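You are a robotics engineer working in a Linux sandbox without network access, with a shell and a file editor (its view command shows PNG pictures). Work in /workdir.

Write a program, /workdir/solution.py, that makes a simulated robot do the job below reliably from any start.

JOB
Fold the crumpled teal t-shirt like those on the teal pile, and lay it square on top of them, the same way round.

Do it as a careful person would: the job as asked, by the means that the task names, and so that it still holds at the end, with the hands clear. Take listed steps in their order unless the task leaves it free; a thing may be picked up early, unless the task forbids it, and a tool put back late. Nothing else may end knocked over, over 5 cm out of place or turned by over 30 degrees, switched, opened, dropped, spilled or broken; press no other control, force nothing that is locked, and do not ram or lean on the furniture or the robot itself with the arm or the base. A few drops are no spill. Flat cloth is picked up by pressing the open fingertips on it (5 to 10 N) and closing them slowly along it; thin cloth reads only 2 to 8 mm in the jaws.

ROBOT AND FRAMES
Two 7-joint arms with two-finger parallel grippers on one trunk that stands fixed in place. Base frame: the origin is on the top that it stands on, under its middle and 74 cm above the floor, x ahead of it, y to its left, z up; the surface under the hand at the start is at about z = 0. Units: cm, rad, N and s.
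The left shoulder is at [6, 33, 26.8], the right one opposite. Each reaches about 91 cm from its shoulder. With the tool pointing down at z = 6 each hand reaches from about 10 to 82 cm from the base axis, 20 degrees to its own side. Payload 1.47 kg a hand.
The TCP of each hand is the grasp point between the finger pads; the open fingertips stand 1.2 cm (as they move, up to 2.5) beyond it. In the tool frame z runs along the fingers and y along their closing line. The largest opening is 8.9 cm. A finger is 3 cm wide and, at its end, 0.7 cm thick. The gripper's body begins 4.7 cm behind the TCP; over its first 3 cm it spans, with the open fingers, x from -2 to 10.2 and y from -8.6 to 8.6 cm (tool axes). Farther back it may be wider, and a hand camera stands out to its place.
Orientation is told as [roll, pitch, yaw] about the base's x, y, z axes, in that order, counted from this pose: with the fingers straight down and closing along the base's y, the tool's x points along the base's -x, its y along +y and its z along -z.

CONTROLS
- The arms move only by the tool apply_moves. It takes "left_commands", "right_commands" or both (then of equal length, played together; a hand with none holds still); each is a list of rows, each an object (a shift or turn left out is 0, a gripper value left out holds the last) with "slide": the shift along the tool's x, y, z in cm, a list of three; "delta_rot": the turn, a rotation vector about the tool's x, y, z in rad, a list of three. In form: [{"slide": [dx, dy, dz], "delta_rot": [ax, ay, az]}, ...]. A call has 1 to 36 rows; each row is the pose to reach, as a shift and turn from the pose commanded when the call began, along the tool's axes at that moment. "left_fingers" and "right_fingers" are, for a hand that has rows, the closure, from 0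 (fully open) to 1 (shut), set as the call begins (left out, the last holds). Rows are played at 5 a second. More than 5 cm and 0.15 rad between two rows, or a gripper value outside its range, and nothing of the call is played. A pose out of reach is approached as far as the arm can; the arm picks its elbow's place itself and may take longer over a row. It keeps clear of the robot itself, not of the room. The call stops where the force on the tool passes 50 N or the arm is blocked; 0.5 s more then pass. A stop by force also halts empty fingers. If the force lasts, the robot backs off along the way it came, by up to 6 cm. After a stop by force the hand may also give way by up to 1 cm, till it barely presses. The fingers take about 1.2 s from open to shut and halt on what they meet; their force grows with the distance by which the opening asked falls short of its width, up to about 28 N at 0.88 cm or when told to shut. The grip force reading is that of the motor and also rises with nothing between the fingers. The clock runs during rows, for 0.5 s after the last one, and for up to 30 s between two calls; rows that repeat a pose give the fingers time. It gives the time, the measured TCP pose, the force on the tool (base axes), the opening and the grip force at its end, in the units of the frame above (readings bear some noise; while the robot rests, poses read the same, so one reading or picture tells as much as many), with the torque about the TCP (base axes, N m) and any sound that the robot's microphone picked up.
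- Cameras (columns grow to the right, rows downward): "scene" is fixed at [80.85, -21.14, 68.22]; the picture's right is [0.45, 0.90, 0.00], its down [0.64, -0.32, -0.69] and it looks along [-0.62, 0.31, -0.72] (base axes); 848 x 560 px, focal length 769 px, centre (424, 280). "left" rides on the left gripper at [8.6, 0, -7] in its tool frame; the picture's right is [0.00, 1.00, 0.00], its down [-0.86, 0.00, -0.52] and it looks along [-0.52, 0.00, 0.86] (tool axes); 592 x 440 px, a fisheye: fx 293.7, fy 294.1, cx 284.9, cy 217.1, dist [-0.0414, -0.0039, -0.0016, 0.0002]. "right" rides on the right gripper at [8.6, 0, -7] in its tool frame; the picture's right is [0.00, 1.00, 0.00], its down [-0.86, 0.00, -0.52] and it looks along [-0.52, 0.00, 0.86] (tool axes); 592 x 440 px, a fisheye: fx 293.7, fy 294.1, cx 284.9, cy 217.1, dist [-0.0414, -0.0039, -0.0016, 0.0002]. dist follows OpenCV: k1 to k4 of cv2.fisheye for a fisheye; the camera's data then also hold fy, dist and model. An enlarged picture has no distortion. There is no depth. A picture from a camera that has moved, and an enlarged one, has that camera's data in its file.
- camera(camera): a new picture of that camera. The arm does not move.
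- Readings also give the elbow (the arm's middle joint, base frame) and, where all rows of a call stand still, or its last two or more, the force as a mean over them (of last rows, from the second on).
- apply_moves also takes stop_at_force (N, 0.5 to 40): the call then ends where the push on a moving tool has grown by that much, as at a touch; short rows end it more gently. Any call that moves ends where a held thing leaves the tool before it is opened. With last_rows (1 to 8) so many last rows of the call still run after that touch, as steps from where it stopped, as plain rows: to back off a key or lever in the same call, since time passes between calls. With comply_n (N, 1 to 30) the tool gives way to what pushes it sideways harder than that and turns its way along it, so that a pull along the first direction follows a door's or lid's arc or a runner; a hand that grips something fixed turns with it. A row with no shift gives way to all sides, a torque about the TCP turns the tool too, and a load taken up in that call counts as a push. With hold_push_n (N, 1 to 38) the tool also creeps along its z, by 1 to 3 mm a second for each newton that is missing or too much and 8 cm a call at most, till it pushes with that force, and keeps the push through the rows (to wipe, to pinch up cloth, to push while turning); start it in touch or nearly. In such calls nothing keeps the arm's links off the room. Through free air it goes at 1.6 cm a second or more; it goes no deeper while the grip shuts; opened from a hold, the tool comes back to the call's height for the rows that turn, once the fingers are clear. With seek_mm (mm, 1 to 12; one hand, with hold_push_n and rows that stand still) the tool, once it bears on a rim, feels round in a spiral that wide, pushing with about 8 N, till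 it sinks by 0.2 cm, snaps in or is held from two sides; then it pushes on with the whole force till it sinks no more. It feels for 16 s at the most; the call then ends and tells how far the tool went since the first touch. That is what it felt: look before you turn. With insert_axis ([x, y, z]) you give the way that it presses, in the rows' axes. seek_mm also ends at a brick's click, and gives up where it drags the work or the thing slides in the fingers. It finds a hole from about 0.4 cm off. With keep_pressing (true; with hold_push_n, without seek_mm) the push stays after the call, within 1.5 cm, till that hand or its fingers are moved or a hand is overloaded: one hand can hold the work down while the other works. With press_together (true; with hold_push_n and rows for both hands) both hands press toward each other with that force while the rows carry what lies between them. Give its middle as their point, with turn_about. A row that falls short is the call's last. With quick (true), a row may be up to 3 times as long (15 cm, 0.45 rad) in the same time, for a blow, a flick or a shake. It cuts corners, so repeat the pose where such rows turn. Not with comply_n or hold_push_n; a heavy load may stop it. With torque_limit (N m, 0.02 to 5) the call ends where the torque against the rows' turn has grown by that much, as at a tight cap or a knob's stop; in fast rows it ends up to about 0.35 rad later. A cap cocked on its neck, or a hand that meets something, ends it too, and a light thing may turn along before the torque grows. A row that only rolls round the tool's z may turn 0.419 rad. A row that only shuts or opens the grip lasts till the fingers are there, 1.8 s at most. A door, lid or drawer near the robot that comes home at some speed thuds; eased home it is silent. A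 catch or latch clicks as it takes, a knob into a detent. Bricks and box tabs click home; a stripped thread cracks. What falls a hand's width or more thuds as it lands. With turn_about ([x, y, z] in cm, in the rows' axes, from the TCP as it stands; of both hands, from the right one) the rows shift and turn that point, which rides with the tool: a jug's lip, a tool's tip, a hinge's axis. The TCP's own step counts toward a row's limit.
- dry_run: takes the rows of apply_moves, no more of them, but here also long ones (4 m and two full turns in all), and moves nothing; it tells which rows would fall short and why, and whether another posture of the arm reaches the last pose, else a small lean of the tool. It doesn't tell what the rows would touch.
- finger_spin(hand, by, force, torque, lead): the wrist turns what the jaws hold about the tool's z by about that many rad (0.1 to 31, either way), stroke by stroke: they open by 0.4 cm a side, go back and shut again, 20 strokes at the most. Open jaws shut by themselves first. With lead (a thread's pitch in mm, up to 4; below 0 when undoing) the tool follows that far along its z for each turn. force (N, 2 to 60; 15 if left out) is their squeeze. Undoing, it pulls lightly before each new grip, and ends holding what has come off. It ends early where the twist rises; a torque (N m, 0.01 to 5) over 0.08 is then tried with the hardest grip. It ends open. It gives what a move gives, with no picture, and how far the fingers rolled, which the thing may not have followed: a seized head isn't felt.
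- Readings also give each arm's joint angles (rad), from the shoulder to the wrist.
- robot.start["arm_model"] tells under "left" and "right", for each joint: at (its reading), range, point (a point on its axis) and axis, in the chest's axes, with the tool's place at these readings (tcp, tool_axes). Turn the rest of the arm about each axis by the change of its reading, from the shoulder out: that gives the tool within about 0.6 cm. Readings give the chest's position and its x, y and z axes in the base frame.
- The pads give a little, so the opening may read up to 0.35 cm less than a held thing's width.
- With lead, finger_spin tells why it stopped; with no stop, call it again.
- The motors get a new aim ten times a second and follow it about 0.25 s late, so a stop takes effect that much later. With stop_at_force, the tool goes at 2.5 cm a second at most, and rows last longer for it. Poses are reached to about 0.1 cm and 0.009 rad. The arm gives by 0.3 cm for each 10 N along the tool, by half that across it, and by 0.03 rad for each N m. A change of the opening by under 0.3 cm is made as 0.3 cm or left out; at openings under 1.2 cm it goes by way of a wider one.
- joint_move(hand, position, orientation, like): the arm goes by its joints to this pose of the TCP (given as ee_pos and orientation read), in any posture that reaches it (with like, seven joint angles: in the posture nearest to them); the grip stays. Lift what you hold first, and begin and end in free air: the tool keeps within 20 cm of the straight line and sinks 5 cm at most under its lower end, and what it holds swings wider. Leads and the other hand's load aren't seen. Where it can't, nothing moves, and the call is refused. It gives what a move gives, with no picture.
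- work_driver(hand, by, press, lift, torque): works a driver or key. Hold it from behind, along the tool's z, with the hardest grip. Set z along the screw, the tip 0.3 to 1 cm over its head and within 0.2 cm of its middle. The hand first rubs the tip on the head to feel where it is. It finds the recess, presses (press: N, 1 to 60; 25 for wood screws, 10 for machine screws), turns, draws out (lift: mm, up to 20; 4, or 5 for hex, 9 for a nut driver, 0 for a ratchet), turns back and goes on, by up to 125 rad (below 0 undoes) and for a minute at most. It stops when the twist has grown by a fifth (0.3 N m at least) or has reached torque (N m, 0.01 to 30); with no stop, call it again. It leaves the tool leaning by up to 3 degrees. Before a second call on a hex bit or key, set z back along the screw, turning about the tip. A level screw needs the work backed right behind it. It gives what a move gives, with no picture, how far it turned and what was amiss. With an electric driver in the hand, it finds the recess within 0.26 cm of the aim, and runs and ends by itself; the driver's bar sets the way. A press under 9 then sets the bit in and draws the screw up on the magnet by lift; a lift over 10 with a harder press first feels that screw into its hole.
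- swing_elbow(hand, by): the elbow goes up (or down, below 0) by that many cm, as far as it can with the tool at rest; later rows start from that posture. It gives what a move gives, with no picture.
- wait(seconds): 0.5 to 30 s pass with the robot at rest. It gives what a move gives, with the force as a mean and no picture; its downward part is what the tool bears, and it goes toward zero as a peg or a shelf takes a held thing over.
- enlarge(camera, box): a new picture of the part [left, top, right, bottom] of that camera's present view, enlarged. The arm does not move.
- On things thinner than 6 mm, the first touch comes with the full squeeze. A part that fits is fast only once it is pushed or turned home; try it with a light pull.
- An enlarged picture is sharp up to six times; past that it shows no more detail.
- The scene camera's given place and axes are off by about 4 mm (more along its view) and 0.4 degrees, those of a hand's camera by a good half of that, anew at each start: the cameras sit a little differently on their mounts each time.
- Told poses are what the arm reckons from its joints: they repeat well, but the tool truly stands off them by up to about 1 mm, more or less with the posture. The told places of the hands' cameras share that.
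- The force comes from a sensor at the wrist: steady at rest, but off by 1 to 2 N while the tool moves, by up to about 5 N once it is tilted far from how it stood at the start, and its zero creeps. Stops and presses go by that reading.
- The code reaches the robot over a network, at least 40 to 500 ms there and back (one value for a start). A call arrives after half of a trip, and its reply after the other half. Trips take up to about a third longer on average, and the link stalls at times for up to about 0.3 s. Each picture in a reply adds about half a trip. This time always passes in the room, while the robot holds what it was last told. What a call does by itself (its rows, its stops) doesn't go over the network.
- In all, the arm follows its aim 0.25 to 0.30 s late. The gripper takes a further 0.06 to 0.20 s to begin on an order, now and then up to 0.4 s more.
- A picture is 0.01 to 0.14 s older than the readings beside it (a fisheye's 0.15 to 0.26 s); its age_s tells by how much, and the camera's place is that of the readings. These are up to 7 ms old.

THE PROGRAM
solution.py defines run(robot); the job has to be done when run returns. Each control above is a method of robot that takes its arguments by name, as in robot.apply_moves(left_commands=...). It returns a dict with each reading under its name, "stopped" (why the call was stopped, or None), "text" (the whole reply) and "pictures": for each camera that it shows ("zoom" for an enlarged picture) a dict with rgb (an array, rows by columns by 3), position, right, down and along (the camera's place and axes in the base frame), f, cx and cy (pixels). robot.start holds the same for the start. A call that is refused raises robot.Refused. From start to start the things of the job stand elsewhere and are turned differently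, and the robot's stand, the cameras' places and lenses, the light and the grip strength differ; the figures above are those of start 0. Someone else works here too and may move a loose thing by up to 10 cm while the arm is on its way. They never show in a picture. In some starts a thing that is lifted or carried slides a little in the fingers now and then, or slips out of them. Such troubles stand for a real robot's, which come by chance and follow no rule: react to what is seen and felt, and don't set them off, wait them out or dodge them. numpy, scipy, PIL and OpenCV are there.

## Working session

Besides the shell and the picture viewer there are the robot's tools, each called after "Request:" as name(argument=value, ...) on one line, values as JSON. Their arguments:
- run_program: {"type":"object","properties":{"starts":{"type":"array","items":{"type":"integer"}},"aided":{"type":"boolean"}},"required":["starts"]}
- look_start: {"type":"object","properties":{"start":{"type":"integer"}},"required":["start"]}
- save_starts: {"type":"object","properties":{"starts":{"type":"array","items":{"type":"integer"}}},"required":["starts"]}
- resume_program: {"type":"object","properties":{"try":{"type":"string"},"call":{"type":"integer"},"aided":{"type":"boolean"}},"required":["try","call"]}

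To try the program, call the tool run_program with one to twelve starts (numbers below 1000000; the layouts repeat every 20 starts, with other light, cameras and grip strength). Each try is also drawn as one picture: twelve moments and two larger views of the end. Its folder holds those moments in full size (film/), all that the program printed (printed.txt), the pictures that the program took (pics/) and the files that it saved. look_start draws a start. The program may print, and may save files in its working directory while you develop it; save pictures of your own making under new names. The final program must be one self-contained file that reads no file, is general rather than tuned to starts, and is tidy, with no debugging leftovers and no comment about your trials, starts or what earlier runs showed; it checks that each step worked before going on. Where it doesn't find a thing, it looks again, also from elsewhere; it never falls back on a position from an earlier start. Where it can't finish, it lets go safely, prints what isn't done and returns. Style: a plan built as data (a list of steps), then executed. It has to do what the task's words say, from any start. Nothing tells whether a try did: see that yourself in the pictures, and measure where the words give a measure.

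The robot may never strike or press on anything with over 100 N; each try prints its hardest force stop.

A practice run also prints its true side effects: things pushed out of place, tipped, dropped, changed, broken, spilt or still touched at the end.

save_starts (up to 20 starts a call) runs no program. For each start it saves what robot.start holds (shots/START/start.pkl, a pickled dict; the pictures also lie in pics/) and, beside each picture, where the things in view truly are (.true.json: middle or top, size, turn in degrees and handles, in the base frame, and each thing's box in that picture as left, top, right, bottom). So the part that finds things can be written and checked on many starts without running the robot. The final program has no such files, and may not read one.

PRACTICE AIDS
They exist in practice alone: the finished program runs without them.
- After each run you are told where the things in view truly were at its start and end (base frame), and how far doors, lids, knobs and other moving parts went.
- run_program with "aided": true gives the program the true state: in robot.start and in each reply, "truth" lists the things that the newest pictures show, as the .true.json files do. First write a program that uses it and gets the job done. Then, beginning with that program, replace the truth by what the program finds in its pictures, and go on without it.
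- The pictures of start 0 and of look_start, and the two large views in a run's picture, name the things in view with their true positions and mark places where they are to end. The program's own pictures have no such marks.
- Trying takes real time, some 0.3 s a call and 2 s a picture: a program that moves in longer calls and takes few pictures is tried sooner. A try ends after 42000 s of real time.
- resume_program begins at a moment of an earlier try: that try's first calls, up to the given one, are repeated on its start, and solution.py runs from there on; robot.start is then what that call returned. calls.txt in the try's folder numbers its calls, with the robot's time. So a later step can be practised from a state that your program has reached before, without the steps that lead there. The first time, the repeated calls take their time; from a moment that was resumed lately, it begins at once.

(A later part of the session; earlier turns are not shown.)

```bash
cd /workdir; cat src/c_arms.py src/d_see.py src/dev0.py; cat w/e.py
```

```text
# ------------------------------------------------------------------ arms
class Arms:
    """The robot's controls in terms of base-frame poses, with a watch on what the hands hold."""

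    def __init__(self, robot):
        self.robot = robot
        self.state = robot.start
        self.holding = set()

    def pose(self, hand):
        angles = self.state[hand + "_orientation"]
        return np.array(self.state[hand + "_ee_pos"], float), Rotation.from_euler("xyz", angles).as_matrix() @ DOWN

    def tips(self, hand):
        tcp, axes = self.pose(hand)
        return tcp + TIPS * axes[:, 2]

    def has_cloth(self, hand):
        return self.state[hand + "_gripper_width"] > 0.1

    def play(self, rows, opening=None):
        """One call of apply_moves; rows maps hands to lists of poses."""
        poses = [rows.get(hand) or [self.pose(hand)] * max(map(len, rows.values())) for hand in HANDS]
        gap_now = hand_gap(*map(self.pose, HANDS))
        if min(map(hand_gap, *poses)) < min(0.5, gap_now - 0.1):
            raise Trouble("the hands would meet")
        call = {}
        for hand, way in rows.items():
            tcp, axes = self.pose(hand)
            call[hand + "_commands"] = [{"slide": (axes.T @ (p - tcp)).tolist(),
                                         "delta_rot": Rotation.from_matrix(axes.T @ r).as_rotvec().tolist()} for p, r in way]
            if opening is not None:
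                call[hand + "_fingers"] = 1 - opening / WIDEST
        self.state = self.robot.apply_moves(**call)
        lost = {hand for hand in self.holding if not self.has_cloth(hand)}
        self.holding -= lost
        if lost:
            raise Trouble("the cloth slipped out of the " + " and ".join(sorted(lost)) + " hand")
        if self.state["stopped"]:
            raise Trouble("a move was stopped: " + str(self.state["stopped"]))

    def move(self, ways, opening=None, step=4.5, rest=0):
        """Take the hands through their lists of poses; a row that falls short is passed over."""
        misses = 0
        while True:
            rows = rows_through({hand: self.pose(hand) for hand in ways}, ways, step)
            rows = {hand: way + way[-1:] * rest for hand, way in rows.items()}
            count = len(next(iter(rows.values())))
            self.play({hand: way[:36] for hand, way in rows.items()}, opening)
            done = min(count, 36)
            if "out of reach" in self.state["text"]:
                misses += 1
                off = np.max([[np.linalg.norm(p - self.pose(hand)[0]) for p, _ in way[:36]] for hand, way in rows.items()], 0)
                done = len(off) - np.argmin(off[::-1])
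                if off.min() > 3 or misses > 5:
                    raise Trouble("a pose is out of reach")
            if done >= count - rest:
                return
            ways = {hand: way[done:count - rest] for hand, way in rows.items()}
            opening, step = None, step + 0.1

    def grip(self, hands, opening, rows):
        self.play({hand: [self.pose(hand)] * rows for hand in hands}, opening)

    def unwind(self, hand):
        """Bring an empty hand whose wrist has flipped over back to an easy posture."""
        joints = self.state[hand + "_joint angles"]
        if abs(joints[4]) > 1.6 or joints[5] < 0:
            tcp, axes = self.pose(hand)
            way = tcp[:2] - SHOULDER[hand][:2]
            tcp = xyz(SHOULDER[hand][:2] + unit(way) * np.clip(np.linalg.norm(way), 35, 55), np.clip(tcp[2], 25, 40))
            self.move({hand: [(tcp, axes)]})
            self.state = self.robot.joint_move(hand=hand, position=tcp.tolist(), like=EASY_POSTURE[hand],
                                               orientation=[0, 0, SIDE[hand] * np.pi / 2])

    def picture(self, hand):
        return self.robot.camera(camera=hand)["pictures"][hand]

    def close_up(self, hand, point, half):
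        """An enlarged picture of what lies within `half` of a point."""
        whole = self.picture(hand)
        u, v = project(whole, point)
        size = half * whole["f"] / np.linalg.norm(point - whole["position"])
        box = np.clip([u - size, v - size, u + size, v + size], 0, whole["rgb"].shape[1::-1] * 2)
        return self.robot.enlarge(camera=hand, box=box.astype(int).tolist())["pictures"]["zoom"]

    def hover(self, spots, frame, height=38):
        """Hold the open hands' cameras over places on the table, as near as they reach."""
        ways = {}
        for hand, spot in spots.items():
            self.unwind(hand)
            axes = lean(frame.axes(hand), -SIDE[hand] * frame.v, 0.35)
            tcp = xyz(spot - (axes @ CAMERA)[:2], height)
            while strain(hand, tcp, axes) > ARM - 1:
                tcp = tcp - xyz(unit((tcp - SHOULDER[hand])[:2]), 0)
            ways[hand] = [(tcp, axes)]
        self.move(ways, WIDEST, rest=1)

    def look(self, spots, frame):
        self.hover(spots, frame)
        return [self.picture(hand) for hand in spots]

    def run(self, steps):
        for step in steps:
            step.do(self)


@dataclass
class Move:
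    """Take the hands through lists of poses."""
    ways: dict
    opening: float = None
    step: float = 4.5
    rest: int = 0

    def do(self, arms):
        arms.move(self.ways, self.opening, self.step, self.rest)


@dataclass
class Pinch:
    """Come down on the cloth and shut the fingers; an empty hand tries again, lower and wider."""
    spots: dict                                # hand: (place, tool axes)
    opening: float
    floor: float = 0.05                        # the height of the lowest fingertip
    deeper: float = 0.15

    def do(self, arms):
        for attempt in range(3):
            opening, floor = self.opening + attempt, self.floor - attempt * self.deeper
            poses = {hand: pinch_pose(hand, xy, axes, opening, floor)
                     for hand, (xy, axes) in self.spots.items() if hand not in arms.holding}
            if attempt:
                arms.grip(poses, opening, 1)
            arms.move({hand: [(tcp + 5 * UP, axes)] for hand, (tcp, axes) in poses.items()}, opening)
            arms.move({hand: [pose] for hand, pose in poses.items()}, step=3)
            arms.grip(poses, 0, 5)
            caught = [hand for hand in poses if arms.has_cloth(hand)]
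            weak = [hand for hand in caught if arms.state[hand + "_grip_force"] < 15]
            if weak:
                arms.grip(weak, 0, 3)
            arms.holding |= set(caught)
            if len(caught) == len(poses):
                return
        raise Trouble("the fingers did not catch the cloth")


@dataclass
class Release:
    """Open the fingers a little, draw them out of the cloth and rise."""
    hands: tuple = HANDS

    def do(self, arms):
        arms.holding -= set(self.hands)
        arms.grip(self.hands, 3.1, 2)
        poses = {hand: arms.pose(hand) for hand in self.hands}
        arms.move({hand: [(tcp - 4 * axes[:, 2] + rise * UP, axes) for rise in (0.5, 8)] for hand, (tcp, axes) in poses.items()})


# ------------------------------------------------------------------ pictures
CELL = 0.2                                     # cm per cell of a top view


def project(pic, points):
    """Pixel places of base-frame points; those out of view land far outside."""
    d = np.asarray(points, float) - pic["position"]
    x, y, z = d @ pic["right"], d @ pic["down"], d @ pic["along"]
    if pic.get("model") == "fisheye":
        r = np.hypot(x, y) + 1e-9
        angle = np.arctan2(r, z)
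        scale, hidden = angle * np.polyval([*pic["dist"][::-1], 1], angle ** 2) / r, angle > 0.95
    else:
        scale, hidden = 1 / np.maximum(z, 1), z < 1
    u = pic["cx"] + pic["f"] * x * scale
    v = pic["cy"] + pic.get("fy", pic["f"]) * y * scale
    return np.where(hidden, -1e4, u).astype("f4"), np.where(hidden, -1e4, v).astype("f4")


def free_of_hand(pic):
    """The part of a hand camera's picture that its own open gripper leaves free."""
    v, u = np.indices(pic["rgb"].shape[:2])
    across, down = abs(u - pic["cx"]) / pic["f"], (v - pic["cy"]) / pic["f"]
    finger = (across > 0.28) & (down > 0.1 + np.maximum(across - 0.55, 0) * 1.7)
    return ~finger & (down < 0.52)


def cells(low, high, size):
    return np.dstack(np.meshgrid(np.arange(low[0], high[0], size), np.arange(low[1], high[1], size), indexing="ij"))


def at_height(xy, z):
    return np.concatenate([xy, np.full_like(xy[..., :1], z)], -1)


class TopView:
    """Pictures laid on a level plane, each place taken from the camera most nearly above it."""
    LOW, HIGH = np.array([-20.0, -85.0]), np.array([115.0, 90.0])

    def __init__(self, pics, z):
        self.xy = cells(self.LOW, self.HIGH, CELL)
        slant = np.full(self.xy.shape[:2], np.inf)
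        self.rgb = np.zeros(slant.shape + (3,), "u1")
        for pic in pics:
            u, v = project(pic, at_height(self.xy, z))
            off = np.linalg.norm(self.xy - pic["position"][:2], axis=2) / (pic["position"][2] - z)
            better = (cv2.remap(free_of_hand(pic).astype("u1"), u, v, cv2.INTER_NEAREST) > 0) & (off < slant)
            slant[better] = off[better]
            self.rgb[better] = cv2.remap(pic["rgb"], u, v, cv2.INTER_CUBIC, borderMode=cv2.BORDER_REPLICATE)[better]
        self.seen = np.isfinite(slant)
        r, g, b = np.moveaxis(np.log(cv2.GaussianBlur(self.rgb.astype("f4"), (0, 0), 0.7) + 6), 2, 0)
        self.teal = (g - r > 0.38) & (b - r > 0.22)
        self.yellow = np.minimum(r, g) - b > 0.7

    def blobs(self):
        """The teal things in view, largest first."""
        near_teal = cv2.morphologyEx(self.teal.astype("u1"), cv2.MORPH_CLOSE, disc(4)) > 0
        cloth = self.teal | (near_teal & cv2.dilate(self.yellow.astype("u1"), disc(0.8)).astype(bool))
        cloth = cv2.morphologyEx(cloth.astype("u1"), cv2.MORPH_OPEN, disc(0.2))
        contours, _ = cv2.findContours(cloth, cv2.RETR_EXTERNAL, cv2.CHAIN_APPROX_NONE)
        found = [Blob(self, contour) for contour in contours if cv2.contourArea(contour) * CELL ** 2 > 120]
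        return sorted(found, key=lambda blob: -blob.area)


def disc(radius):
    return cv2.getStructuringElement(cv2.MORPH_ELLIPSE, (2 * round(radius / CELL) + 1,) * 2)


class Blob:
    """One teal thing in a top view."""

    def __init__(self, view, contour):
        self.contour = contour
        self.mask = cv2.drawContours(np.zeros(view.seen.shape, "u1"), [contour], 0, 1, cv2.FILLED)
        self.outline = view.LOW + contour[:, 0, ::-1] * CELL
        self.points = view.xy[self.mask > 0]
        self.print = view.xy[(self.mask > 0) & view.yellow]
        self.middle = self.points.mean(0)
        self.area = len(self.points) * CELL ** 2
        self.print_area = len(self.print) * CELL ** 2
        self.whole = view.seen[cv2.dilate(self.mask, disc(0.6)) > 0].all()
        self.box = cv2.boxPoints(cv2.minAreaRect(self.outline.astype("f4"))).astype(float)
        self.fill = self.area / np.prod(np.linalg.norm(self.box[1:3] - self.box[:2], axis=1))

    def notches(self):
        """The outline's bays, deepest first, as (depth, one rim, the other rim, bottom)."""
        hull = np.sort(cv2.convexHull(self.contour, returnPoints=False)[:, 0])
        bays = []
        for i, j in zip(hull, np.roll(hull, -1)):
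            shore = np.roll(self.outline, -i, 0)[:(j - i) % len(self.outline) + 1]
            if np.linalg.norm(shore[-1] - shore[0]) > 1:
                depth = abs((shore - shore[0]) @ left_of(unit(shore[-1] - shore[0])))
                bays.append((depth.max(), shore[0], shore[-1], shore[depth.argmax()]))
        return sorted(bays, key=lambda bay: -bay[0])


def relief(pics, middle, half, blur):
    """Heights around a place from the parallax between pictures: (places, heights)."""
    size, levels = 0.125, np.arange(-1, 13, 0.2)
    xy = cells(middle - half, middle + half, size)

    def smooth(image, cm):
        return cv2.GaussianBlur(image, (0, 0), cm / size)

    greys = [cv2.GaussianBlur(np.log(pic["rgb"].astype("f4").sum(2) + 20), (0, 0), 1) for pic in pics]
    match = []
    for z in levels:
        laid = [cv2.remap(grey, *project(pic, at_height(xy, z)), cv2.INTER_LINEAR) for pic, grey in zip(pics, greys)]
        laid = [image - smooth(image, 0.5) for image in laid]
        laid = [image / np.sqrt(smooth(image ** 2, 0.5) + 1e-5) for image in laid]
        match.append(smooth(sum(a * b for i, a in enumerate(laid) for b in laid[:i]), blur))
    return xy, cv2.medianBlur(levels[np.argmax(match, 0)].astype("f4"), 5)


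# ---- development harness
import os, re, time, builtins, json
START = int((re.findall(r"start(\d+)", os.getcwd()) or [0])[0])
_log = open("log.txt", "a")
def print(*a, **k):
    builtins.print(*a, file=_log); _log.flush()
class Spy:
    def __init__(s, r): s.r = r; s.start = r.start; s.Refused = r.Refused; s.t0 = time.time(); s.n = 0; s.truth = {}; s.note(r.start)
    def note(s, l):
        for t in l.get("truth") or []: s.truth.setdefault(t["name"], {}); s.truth[t["name"]][t["centre"][2] > 2.5 if "folded" in t["name"] else 0] = t
    def __getattr__(s, name):
        def call(**k):
            l = getattr(s.r, name)(**k); s.n += 1; s.note(l)
            if name in ("apply_moves", "joint_move", "wait", "swing_elbow"):
                extra = [x for x in l["text"].split("\n") if not x.startswith(("t:", "left_", "right_", "chest", "left joints", "right joints"))]
                f = lambda v, n=1: ",".join(f"{x:.{n}f}" for x in v)
                print(f"#{s.n} t={l['t']:.0f} {name[:5]}", " | ".join(
                    f"{f(l[h+'_ee_pos'])} o{f(l[h+'_orientation'],2)} F{f(l[h+'_ft_force'])} w{l[h+'_gripper_width']} g{l[h+'_grip_force']:.0f} j{f(l[h+'_joint angles'][4:])}" for h in HANDS), *[e[:260] for e in extra])
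            return l
        return call
def truth(robot, tag=""):
    t = robot.truth.get("teal t-shirt", {}).get(0); p = robot.truth.get("folded teal t-shirt", {}).get(True)
    if t: print("   TRUTH", tag, t["own_corners"], "neck", t["neck"], "open", t["lies_open"], "top", t["top_z"], "pile", p and (p["centre"], p["yaw"]))
def save_pics(name, pics):
    import pickle; pickle.dump(pics, open(name + ".pkl", "wb"))
def run(robot):
    robot = Spy(robot); arms = Arms(robot); base = Frame(np.zeros(2), np.array([1., 0]))
    pics = arms.look({"left": np.array([45., 34]), "right": np.array([45., -14])}, base); save_pics("survey", pics)
    truth(robot)
    t = robot.truth["teal t-shirt"][0]; p = robot.truth["folded teal t-shirt"][True]
    c = np.array(p["centre"][:2]); a = np.radians(p["yaw"] - 90); f = Frame(c, np.array([np.cos(a), np.sin(a)])); h = np.array(t["centre"][:2])
    pics = arms.look({"left": c - 4 * f.u, "right": h - 12 * f.v}, f) + arms.look({"left": c + 4 * f.u}, f); save_pics("pile", pics)
    cuff = np.array(t["own_corners"][3]); 
    pics = arms.look({"left": cuff[:2] + 3 * f.u, "right": h - 40 * f.v}, f); save_pics("heap", pics)
    pics = []
    for d in (5, 0, -5):
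        arms.hover({"left": cuff[:2] + d * f.u + 2 * f.v * (d == 0)}, f, 26); pics.append(arms.close_up("left", cuff - [0, 0, 2], 9))
    save_pics("cuff", pics); truth(robot); save_pics("truth", robot.truth)
```

```bash
cd /workdir; cat w/lib0.py; cat w/vis.py w/mont.py w/tv.py w/pv.py; ls runs/011_start30 runs/017_start30 runs/018_start21; cat runs/018_start21/log.txt
```

```text
import time
import numpy as np, cv2
from scipy.spatial.transform import Rotation as Rot, Slerp
R0 = np.diag([-1., 1., -1.])
HANDS = ("left", "right")
def rpy(r=0., p=0., y=0.):
    return Rot.from_euler("xyz", [r, p, y]).as_matrix() @ R0
class Bot:
    def __init__(s, robot):
        s.r = robot; s.last = robot.start; s.t0 = time.time()
    def pos(s, h): return np.array(s.last[h + "_ee_pos"], float)
    def rot(s, h): return rpy(*s.last[h + "_orientation"])
    def log(s, tag):
        l = s.last
        extra = [x for x in l["text"].split("\n") if not x.startswith(("t:", "left_", "right_", "chest", "left joints", "right joints"))]
        f = lambda v, n=1: ",".join(f"{x:.{n}f}" for x in v)
        print(f"[{time.time()-s.t0:.0f}s t={l['t']:.1f}] {tag}", " | ".join(
            f"{h[0]} {f(l[h+'_ee_pos'])} o{f(l[h+'_orientation'],2)} F{f(l[h+'_ft_force'])} w{l[h+'_gripper_width']} g{l[h+'_grip_force']}" for h in HANDS), *[e[:260] for e in extra], flush=True)
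    def rows(s, h, poses):
        p0, r0 = s.pos(h), s.rot(h)
        return [{"slide": (r0.T @ (p - p0)).tolist(), "delta_rot": Rot.from_matrix(r0.T @ r).as_rotvec().tolist()} for p, r in poses]
    def play(s, tracks, fingers=None, tag="", **kw):
        a = {h + "_commands": s.rows(h, t) for h, t in tracks.items()}
        for h, f in (fingers or {}).items(): a[h + "_fingers"] = f
        s.last = s.r.apply_moves(**a, **kw); s.log(tag); return s.last
    def track(s, ways, step=4.5, turn=0.14, hold=0):
        """ways: hand -> list of (pos, rot or None); equal length."""
        cur = {h: (s.pos(h), s.rot(h)) for h in ways}; out = {h: [] for h in ways}
        for i in range(len(next(iter(ways.values())))):
            nxt = {h: (np.array(w[i][0], float), cur[h][1] if w[i][1] is None else w[i][1]) for h, w in ways.items()}
            n = max(1, *[int(np.ceil(max(np.linalg.norm(nxt[h][0] - cur[h][0]) / step, Rot.from_matrix(cur[h][1].T @ nxt[h][1]).magnitude() / turn))) for h in ways])
            for h in ways:
                rv = Rot.from_matrix(cur[h][1].T @ nxt[h][1]).as_rotvec()
                for k in range(1, n + 1):
                    out[h].append((cur[h][0] + (nxt[h][0] - cur[h][0]) * k / n, cur[h][1] @ Rot.from_rotvec(rv * k / n).as_matrix()))
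            cur = nxt
        for h in ways: out[h] += [out[h][-1]] * hold
        return out
    def go(s, ways, fingers=None, step=4.5, turn=0.14, hold=0, tag="go", **kw):
        tr = s.track(ways, step, turn, hold); n = len(next(iter(tr.values())))
        for i in range(0, n, 36):
            s.play({h: t[i:i + 36] for h, t in tr.items()}, fingers if i == 0 else None, tag, **kw)
            if s.last["stopped"]: break
        return s.last
    def cam(s, c):
        return s.r.camera(camera=c)["pictures"][c]
    def zoom(s, c, box):
        return s.r.enlarge(camera=c, box=box)["pictures"]["zoom"]
def shirt(b):
    for t in b.last.get("truth") or []:
        if t["name"] == "teal t-shirt": b.truth = t
    return b.truth
def show(b, tag=""):
    t = shirt(b); print("   TRUTH", tag, t["own_corners"], "neck", t["neck"], "open", t["lies_open"], "top", t["top_z"], flush=True)
def yaw_for(close_dir, near=0.):
    """yaw whose closing line lies along close_dir (xy), nearest to near"""
    a = np.arctan2(close_dir[1], close_dir[0]) - np.pi / 2
    return (a - near + np.pi / 2) % np.pi - np.pi / 2 + near
def unit(v):
    v = np.array(v, float); return v / np.linalg.norm(v)
def perp(v): return np.array([-v[1], v[0]])
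def P(xy, z): return np.array([xy[0], xy[1], z], float)
import os, re
START = int((re.findall(r"start(\d+)", os.getcwd()) or [0])[0])
def lean(R, d, a):
    """tip the fingers toward the level direction d by a"""
    d = unit([d[0], d[1], 0]); return Rot.from_rotvec(np.cross([0, 0, -1.], d) * a).as_matrix() @ R
def quiet_end(n=1500):
    print("." * n)
import builtins
_log = open("log.txt", "a")
def print(*a, **k):
    k.pop("flush", None); builtins.print(*a, file=_log, **k); _log.flush()
def hold(b, fingers, n=2, tag="hold", **kw):
    return b.play({h: [(b.pos(h), b.rot(h))] * n for h in fingers}, fingers, tag, **kw)
def F(b, h): return np.array(b.last[h + "_ft_force"])
def stretch(b, limit=2.0, step=1.5, most=85):
    for _ in range(14):
        pl, pr = b.pos("left"), b.pos("right"); d = unit(pl - pr)
        ten = (F(b, "right") - F(b, "left")) @ d / 2
        print("   span %.1f tension %.2f" % (np.linalg.norm(pl - pr), ten))
        if ten > limit or np.linalg.norm(pl - pr) > most or min(b.last[h + "_gripper_width"] for h in HANDS) < 0.1: break
        s = step * (2 if ten < 0.35 else 1)
        b.go({"left": [(pl + d * s, None)], "right": [(pr - d * s, None)]}, tag="stretch")
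SHOULDER = {"left": np.array([6., 33, 26.8]), "right": np.array([6., -33, 26.8])}
def stretch_of(h, p, R):
    z = R[:, 2]; d = np.array(p) - 24.7 * z - SHOULDER[h]; a = d @ z
    return np.hypot(a, np.linalg.norm(d - a * z) - 7.6)
def reachable(h, p, R, most=62.5):
    out = np.array(p) - SHOULDER[h]
    for a in np.arange(0, 1.6, 0.02):
        Rl = lean(R, out, a)
        if stretch_of(h, p, Rl) <= most: return Rl
    return Rl
def tip(h, p, R):
    """pose that puts the shut fingertips at p"""
    R = reachable(h, np.array(p, float) - 2.5 * R[:, 2], R); return (np.array(p, float) - 2.5 * R[:, 2], R)
def survey(b, yl=12, yr=-24, x=42):
    b.go({"left": [([x, yl, 40], rpy(0, 0.35, 0))], "right": [([x, yr, 40], rpy(0, 0.35, 0))]}, {"left": 0, "right": 0}, hold=1, tag="survey")
    b.cam("left"); b.cam("right"); show(b)
L90, R90 = rpy(0, 0, np.pi / 2), rpy(0, 0, -np.pi / 2)
YL = lambda c: rpy(0, 0, yaw_for(c, 1.57)); YR = lambda c: rpy(0, 0, yaw_for(c, -1.57))
def grab(b, h, xy, z, R, f=0.5):
    b.go({h: [(P(xy, z + 5), R), (P(xy, z), R)]}, {h: f}, step=4)
    hold(b, {h: 1.0}, 4, "close")
def release(b, hands, f=0.65, back=6):
    hold(b, {h: f for h in hands}, 2, "open")
    b.go({h: [(b.pos(h) - b.rot(h)[:, 2] * 4, None), (b.pos(h) - b.rot(h)[:, 2] * 4 + [0, 0, back], None)] for h in hands}, tag="back")
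def look(b, x=50):
    R = rpy(0, 0.35, 0)
    b.go({"left": [([x, 12, 38], R)], "right": [([x, -28, 38], R)]}, {"left": 0, "right": 0}, hold=1, tag="look")
    b.cam("left"); b.cam("right"); show(b)
    b.go({"left": [([x - 8, 16, 38], R)], "right": [([x - 8, -24, 38], R)]}, hold=1, tag="look")
    b.cam("left"); b.cam("right")
def heap_hang(b, where):
    t = shirt(b); oc = np.array(t["own_corners"]); neck = np.array(t["neck"])
    ax = unit((oc[3] - neck)[:2]); n = perp(ax)
    al, pe, z, ang = {"end": (-1.9, 0.6, 8.0, -0.3), "mid": (-6.7, 3.3, 6.9, -0.25), "mid2": (-10, 3.7, 5.9, 0.15), "arm": (-13.9, 3.2, 5.4, 0.2)}[where]
    g = oc[3][:2] + al * ax + pe * n
    a = np.arctan2(ax[1], ax[0]) + ang; c = perp([np.cos(a), np.sin(a)])
    hem = oc[0][:2] + 0.5 * ax
    b.go({"left": [(P(g, 14), YL(c))], "right": [(P(hem + [-5, -40], 22), YR(n))]}, {"left": 0.55, "right": 0.5})
    grab(b, "left", g, z, YL(c), 0.55); b.cam("left")
    up = oc[3][:2] + [-17, 2]
    b.go({"left": [(P(g, 14), None), (P(up, 20), None)], "right": [(P(hem + [-5, -32], 20), None), (P(hem + [0, -3], 10), None)]}, {"left": 1.0}); show(b); b.cam("scene")
    hem = np.array(shirt(b)["own_corners"])[0][:2] + 0.5 * ax
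    grab(b, "right", hem, 2.7, YR(n)); b.cam("right")
    b.go({"left": [([36, 14, 35], None), ([36, 13, 54], L90)], "right": [(P(hem + [0, -12], 15), None), ([36, -38, 54], R90)]}, {"right": 1.0}, hold=1)
    stretch(b, 1.0, 1.0); show(b); b.cam("scene")
def euler(R): return Rot.from_matrix(R @ R0).as_euler("xyz").tolist()
def joints(b): print("    J", np.round(b.last["left_joint angles"], 2), np.round(b.last["right_joint angles"], 2))
LIKE = {"left": [0.5, -0.4, -0.1, 2.1, 0.2, 1.3, -1.2], "right": [0.2, -0.4, -0.2, 2.1, 0, 1.5, -1.5]}
def unflip(b, h):
    j = b.last[h + "_joint angles"]
    if abs(j[4]) > 1.5 or j[5] < 0:
        p = b.pos(h); p[2] = max(p[2], 25)
        b.go({h: [(p, None)]})
        b.last = b.r.joint_move(hand=h, position=p.tolist(), orientation=[0, 0, 1.57 if h == "left" else -1.57], like=LIKE[h]); b.log("jm"); joints(b)
def look2(b, x=38, yl=10, yr=-38, dx=8):
    RL, RR = rpy(0, 0.35, np.pi / 2), rpy(0, 0.35, -np.pi / 2)
    for h in HANDS: unflip(b, h)
    b.go({"left": [([x + dx / 2, yl, 38], RL)], "right": [([x + dx / 2, yr, 38], RR)]}, {"left": 0, "right": 0}, hold=1, tag="look"); joints(b)
    ps = [b.cam("left"), b.cam("right")]; show(b)
    b.go({"left": [([x - dx / 2, yl, 38], RL)], "right": [([x - dx / 2, yr, 38], RR)]}, hold=1, tag="look")
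    return ps + [b.cam("left"), b.cam("right")]
def grab2(b, spots, f=0.5, z=2.7):
    """spots: hand -> (xy, R)"""
    b.go({h: [(P(xy, z + 6), R), (P(xy, z), R)] for h, (xy, R) in spots.items()}, {h: f for h in spots}, step=4)
    hold(b, {h: 1.0 for h in spots}, 5, "close")
def arc(h, a, e, R, lean0, lean1, z1=1.5, rise=0.8, n=6):
    """fingertip arc from a to e (xy); leans are along the way of travel"""
    a, e = np.array(a, float), np.array(e, float); r = np.linalg.norm(e - a) / 2; out = []
    for th in np.linspace(0, np.pi, n + 1)[1:]:
        k = th / np.pi
        out.append(tip(h, P(a + (e - a) * (1 - np.cos(th)) / 2, 0.3 + (z1 - 0.3) * min(1, 2 * k) + rise * r * np.sin(th)), lean(R, e - a, lean0 + (lean1 - lean0) * k)))
    return out
def Yaw(a): return rpy(0, 0, a)
def pairpose(c, ang, half, h, ll=0., lr=0., yr=0.):
    """both tips about centre c; ang: direction from right to left"""
    u = np.array([np.cos(ang), np.sin(ang)]); pl, pr = P(np.array(c) + u * half, h), P(np.array(c) - u * half, h)
    f = -perp(u)
    return tip("left", pl, lean(Yaw(ang), f, ll)), tip("right", pr, lean(Yaw(ang + yr), f, lr))
def go2(b, pairs, **k):
    return b.go({"left": [p[0] for p in pairs], "right": [p[1] for p in pairs]}, **k)
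def tipoff(w): return np.interp(w, [2.7, 4.0, 5.3, 7.1, 8.9], [2.5, 2.4, 2.25, 1.85, 1.2])
def edge_pose(h, xy, inward, yaw, w=4.0, tilt=0.2, z=0.0):
    """lowest fingertip at z, tips' middle over xy"""
    R = reachable(h, P(xy, 2.7), lean(Yaw(yaw), inward, tilt))
    drop = abs(R[2, 1]) * (w / 2 + 0.5) + abs(R[2, 0]) * 1.2
    return P(xy, z + drop) - R[:, 2] * tipoff(w), R
def grab3(b, poses, w=4.0):
    b.go({h: [(p + [0, 0, 6], R), (p, R)] for h, (p, R) in poses.items()}, {h: 1 - w / 8.9 for h in poses}, step=4)
    hold(b, {h: 1.0 for h in poses}, 5, "close")
def pile_look(b, x=47, y=45):
    b.go({"right": [([45, -5, 32], None)]}); unflip(b, "right"); unflip(b, "left")
    for dx in (4, -4):
        b.go({"left": [([x + dx, y + 6, 38], rpy(0, 0.35, np.pi / 2))]}, {"left": 0}, hold=1); b.cam("left")
    show(b); b.cam("scene")
import json, numpy as np, cv2
def load(path):
    p = json.load(open(path.replace('.png', '.json'))); p['rgb'] = cv2.imread(path)[..., ::-1].copy()
    for k in ('position', 'right', 'down', 'along'): p[k] = np.array(p[k], float)
    return p
def project(p, P):
    d = np.asarray(P, float) - p['position']
    x, y, z = d @ p['right'], d @ p['down'], d @ p['along']
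    if p.get('model') == 'fisheye':
        r = np.hypot(x, y) + 1e-9; th = np.arctan2(r, z); k = p['dist']
        t = th * (1 + k[0]*th**2 + k[1]*th**4 + k[2]*th**6 + k[3]*th**8)
        u = p['cx'] + p['f'] * t * x / r; v = p['cy'] + p['fy'] * t * y / r
        bad = th > 1.25
    else:
        bad = z < 1; z = np.maximum(z, 1); u = p['cx'] + p['f'] * x / z; v = p['cy'] + p.get('fy', p['f']) * y / z
    return np.where(bad, -1e4, u), np.where(bad, -1e4, v)
def ortho(p, z=0., xr=(-20, 85), yr=(-85, 85), s=6):
    """rows = x (robot at the top), columns = y"""
    X, Y = np.meshgrid(np.arange(xr[0], xr[1], 1/s), np.arange(yr[0], yr[1], 1/s), indexing='ij')
    u, v = project(p, np.stack([X, Y, np.full_like(X, z)], -1))
    return cv2.remap(p['rgb'], u.astype('f4'), v.astype('f4'), cv2.INTER_CUBIC)
def grid(im, xr, yr, s, step=10):
    im = im.copy()
    for x in range(int(np.ceil(xr[0]/step))*step, int(xr[1]), step):
        for y in range(int(np.ceil(yr[0]/step))*step, int(yr[1]), step):
            cv2.drawMarker(im, (int((y-yr[0])*s), int((x-xr[0])*s)), (255, 0, 0), 0, 6)
        cv2.putText(im, str(x), (2, int((x-xr[0])*s)+4), 0, 0.45, (255, 0, 255), 1)
    for y in range(int(np.ceil(yr[0]/step))*step, int(yr[1]), step):
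        cv2.putText(im, str(y), (int((y-yr[0])*s)-10, 12), 0, 0.45, (255, 0, 255), 1)
    return im
def save(path, im): cv2.imwrite(path, np.ascontiguousarray(im[..., ::-1]))
def grey(p):
    g = np.log(p['rgb'].astype('f4').sum(2) + 20)
    return cv2.GaussianBlur(g, (0, 0), 0.8) - cv2.GaussianBlur(g, (0, 0), 5)
def sweep(ps, xr, yr, s=5, zs=np.arange(-1, 11, 0.25), sig=0.6):
    X, Y = np.meshgrid(np.arange(xr[0], xr[1], 1/s), np.arange(yr[0], yr[1], 1/s), indexing='ij')
    gs = [grey(p) for p in ps]; cost = []
    B = lambda a: cv2.GaussianBlur(a, (0, 0), sig * s)
    for z in zs:
        W = []
        for p, g in zip(ps, gs):
            u, v = project(p, np.stack([X, Y, np.full_like(X, z)], -1))
            w = cv2.remap(g, u.astype('f4'), v.astype('f4'), cv2.INTER_LINEAR)
            w = w - B(w); W.append(w / np.sqrt(B(w * w) + 1e-5))
        c = [B(W[i] * W[j]) for i in range(len(W)) for j in range(i)]
        cost.append(np.mean(c, 0))
    cost = np.array(cost); return zs[cost.argmax(0)], cost.max(0), X, Y
import sys, cv2, numpy as np
def mont(paths, out, cols=3, h=None):
    ims = [cv2.imread(p) if isinstance(p, str) else p for p in paths]
    h = h or min(592, max(i.shape[0] for i in ims))
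    o = []
    for p, i in zip(paths, ims):
        i = cv2.resize(i, (int(i.shape[1]*h/i.shape[0]), h), interpolation=cv2.INTER_AREA)
        if isinstance(p, str): cv2.putText(i, p.split('/')[-1][:-4], (4, 16), 0, 0.55, (0, 0, 255), 2)
        o.append(i)
    rows = [np.hstack(o[k:k+cols]) for k in range(0, len(o), cols)]
    W = max(r.shape[1] for r in rows)
    cv2.imwrite(out, np.vstack([np.pad(r, ((0, 0), (0, W-r.shape[1]), (0, 0))) for r in rows]), [cv2.IMWRITE_JPEG_QUALITY, 88])
if __name__ == '__main__':
    mont(sys.argv[3:], '/workdir/w/o.jpg', int(sys.argv[1]), int(sys.argv[2]))
"""tv.py K[,K..] runs... : top views of the K-th look"""
import sys, glob, os, numpy as np, cv2
sys.path.insert(0,'/workdir/w')
from vis import load, grid, save
from mont import mont
exec(open('/workdir/w/see.py').read())
def looks(run):
    fs = sorted(glob.glob(f'{run}/pics/*_left.png') + glob.glob(f'{run}/pics/*_right.png'))
    ps = [load(f) for f in fs if '/000_' not in f]
    ps = [p for p in ps if p['position'][2] > 40 and p['along'][2] < -0.9]
    return [ps[i:i+4] for i in range(0, len(ps), 4)]
def view(ps, name, xs=(10, 72), ys=(-52, 30), z=0.6):
    for p in ps:
        w = p['rgb'].astype('f4'); tl = colours(p['rgb'])[0] > 0.1
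        if tl.sum() > 500: p['rgb'] = np.clip(w * (np.array([60, 135, 120]) / np.median(w[tl], 0)), 0, 255).astype('u1')
    t = TopView(ps, z, xs, ys); im = grid(t.rgb, xs, ys, 5)
    cv2.putText(im, name, (30, 30), 0, 0.5, (255, 0, 0), 2)
    return np.ascontiguousarray(im[..., ::-1])
if __name__ == '__main__':
    ims = []
    for r in sys.argv[2:]:
        L = looks(r)
        for k in sys.argv[1].split(','):
            try: ims.append(view(L[int(k)], os.path.basename(r) + ' ' + k))
            except Exception as e: print(r, e)
    mont(ims, '/workdir/w/o.jpg', min(len(ims), 4), 310 if len(ims) > 2 else 560)
"""pv.py runs... : the pile at the end, top view and heights"""
import sys, glob, os, numpy as np, cv2
sys.path.insert(0,'/workdir/w')
from vis import load, grid, save, sweep
import vis
from mont import mont
def pile_view(run, c=(47,45)):
    ps = [load(f) for f in sorted(glob.glob(f'{run}/pics/*_left.png'))[-2:]]
    xr, yr, s = (c[0]-25, c[0]+25), (c[1]-22, c[1]+22), 8
    z, q, X, Y = sweep(ps, xr, yr, s=4, zs=np.arange(-1, 12, 0.2), sig=0.8)
    z = cv2.medianBlur(z.astype('f4'), 5); z = cv2.resize(z, None, fx=2, fy=2)
    X, Y = np.meshgrid(np.arange(xr[0], xr[1], 1/s), np.arange(yr[0], yr[1], 1/s), indexing='ij')
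    u, v = vis.project(ps[0], np.stack([X, Y, 0*z+6], -1)); im = cv2.remap(ps[0]['rgb'], u.astype('f4'), v.astype('f4'), cv2.INTER_CUBIC)
    hm = cv2.applyColorMap(np.clip(z/10*255, 0, 255).astype('u1'), cv2.COLORMAP_TURBO)
    box = np.array([[-18.6,-14.3],[18.6,-14.3],[18.6,14.3],[-18.6,14.3]]); a=np.radians(1); box = box@np.array([[np.cos(a),np.sin(a)],[-np.sin(a),np.cos(a)]])
    pts = ((box + [25,22])*s)[:, ::-1].astype('i4')
    im = np.ascontiguousarray(grid(im, xr, yr, s)[..., ::-1])
    for i in (im, hm): cv2.polylines(i, [pts], True, (255,255,255), 1)
    cv2.putText(im, os.path.basename(run), (30, 30), 0, 0.5, (0, 0, 255), 2)
    return np.hstack([im, hm])
if __name__ == '__main__':
    mont([pile_view(r) for r in sys.argv[1:]], '/workdir/w/o.jpg', 2, 400)
runs/011_start30:
calls.txt
film
film.png
log.txt
pics
printed.txt
solution.py

runs/017_start30:
calls.txt
film
film.png
log.txt
pics
printed.txt
solution.py

runs/018_start21:
calls.txt
film
film.png
log.txt
pics
printed.txt
solution.py
#1 t=3 apply 45.2,27.9,33.5 o-0.07,0.22,0.95 F0.1,-0.8,-0.2 w8.89 g0 j0.2,1.5,-2.2 | 45.5,-27.6,33.9 o0.07,0.21,-0.91 F-0.4,-0.2,0.0 w8.89 g0 j1.4,2.7,3.1 right hand out of reach, approached as far as the arm can: row 8 (row 8: the arm would meet the robot's body; short by 0.5 cm and 0.035 rad)
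#2 t=4 apply 45.2,29.1,34.0 o-0.07,0.23,1.01 F-0.2,0.0,0.1 w8.89 g0 j0.2,1.5,-2.1 | 45.5,-27.6,33.9 o0.07,0.21,-0.91 F-0.1,-0.1,0.1 w8.89 g0 j1.4,2.7,3.1 right hand out of reach, approached as far as the arm can: row 1 (row 1: the arm would meet the robot's body; short by 1.1 cm and 0.087 rad)
#3 t=5 apply 45.1,29.6,34.3 o-0.06,0.24,1.04 F0.0,-0.3,-0.2 w8.89 g0 j0.2,1.5,-2.1 | 45.5,-27.6,33.9 o0.07,0.21,-0.91 F-0.2,0.2,0.0 w8.89 g0 j1.4,2.7,3.1 right hand out of reach, approached as far as the arm can: row 1 (row 1: the arm would meet the robot's body; short by 1.1 cm and 0.087 rad)
#4 t=6 apply 45.1,30.0,34.3 o-0.07,0.25,1.06 F-0.5,-0.3,0.1 w8.89 g0 j0.2,1.5,-2.1 | 45.5,-27.6,33.9 o0.07,0.21,-0.91 F0.0,0.1,-0.1 w8.89 g0 j1.4,2.7,3.1 right hand out of reach, approached as far as the arm can: row 1 (row 1: the arm would meet the robot's body; short by 1.1 cm and 0.087 rad)
#5 t=7 apply 45.2,30.1,34.4 o-0.07,0.25,1.06 F-0.1,-0.4,-0.2 w8.89 g0 j0.2,1.5,-2.1 | 45.5,-27.6,33.9 o0.07,0.21,-0.91 F-0.2,0.0,0.1 w8.89 g0 j1.4,2.7,3.1 right hand out of reach, approached as far as the arm can: row 1 (row 1: the arm would meet the robot's body; short by 1.1 cm and 0.087 rad)
#6 t=8 apply 45.0,30.1,34.4 o-0.07,0.25,1.07 F-0.4,-0.1,-0.1 w8.89 g0 j0.2,1.5,-2.1 | 45.5,-27.6,33.9 o0.07,0.21,-0.91 F-0.2,0.0,0.0 w8.89 g0 j1.4,2.7,3.1 right hand out of reach, approached as far as the arm can: row 1 (row 1: the arm would meet the robot's body; short by 1.1 cm and 0.087 rad)
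```

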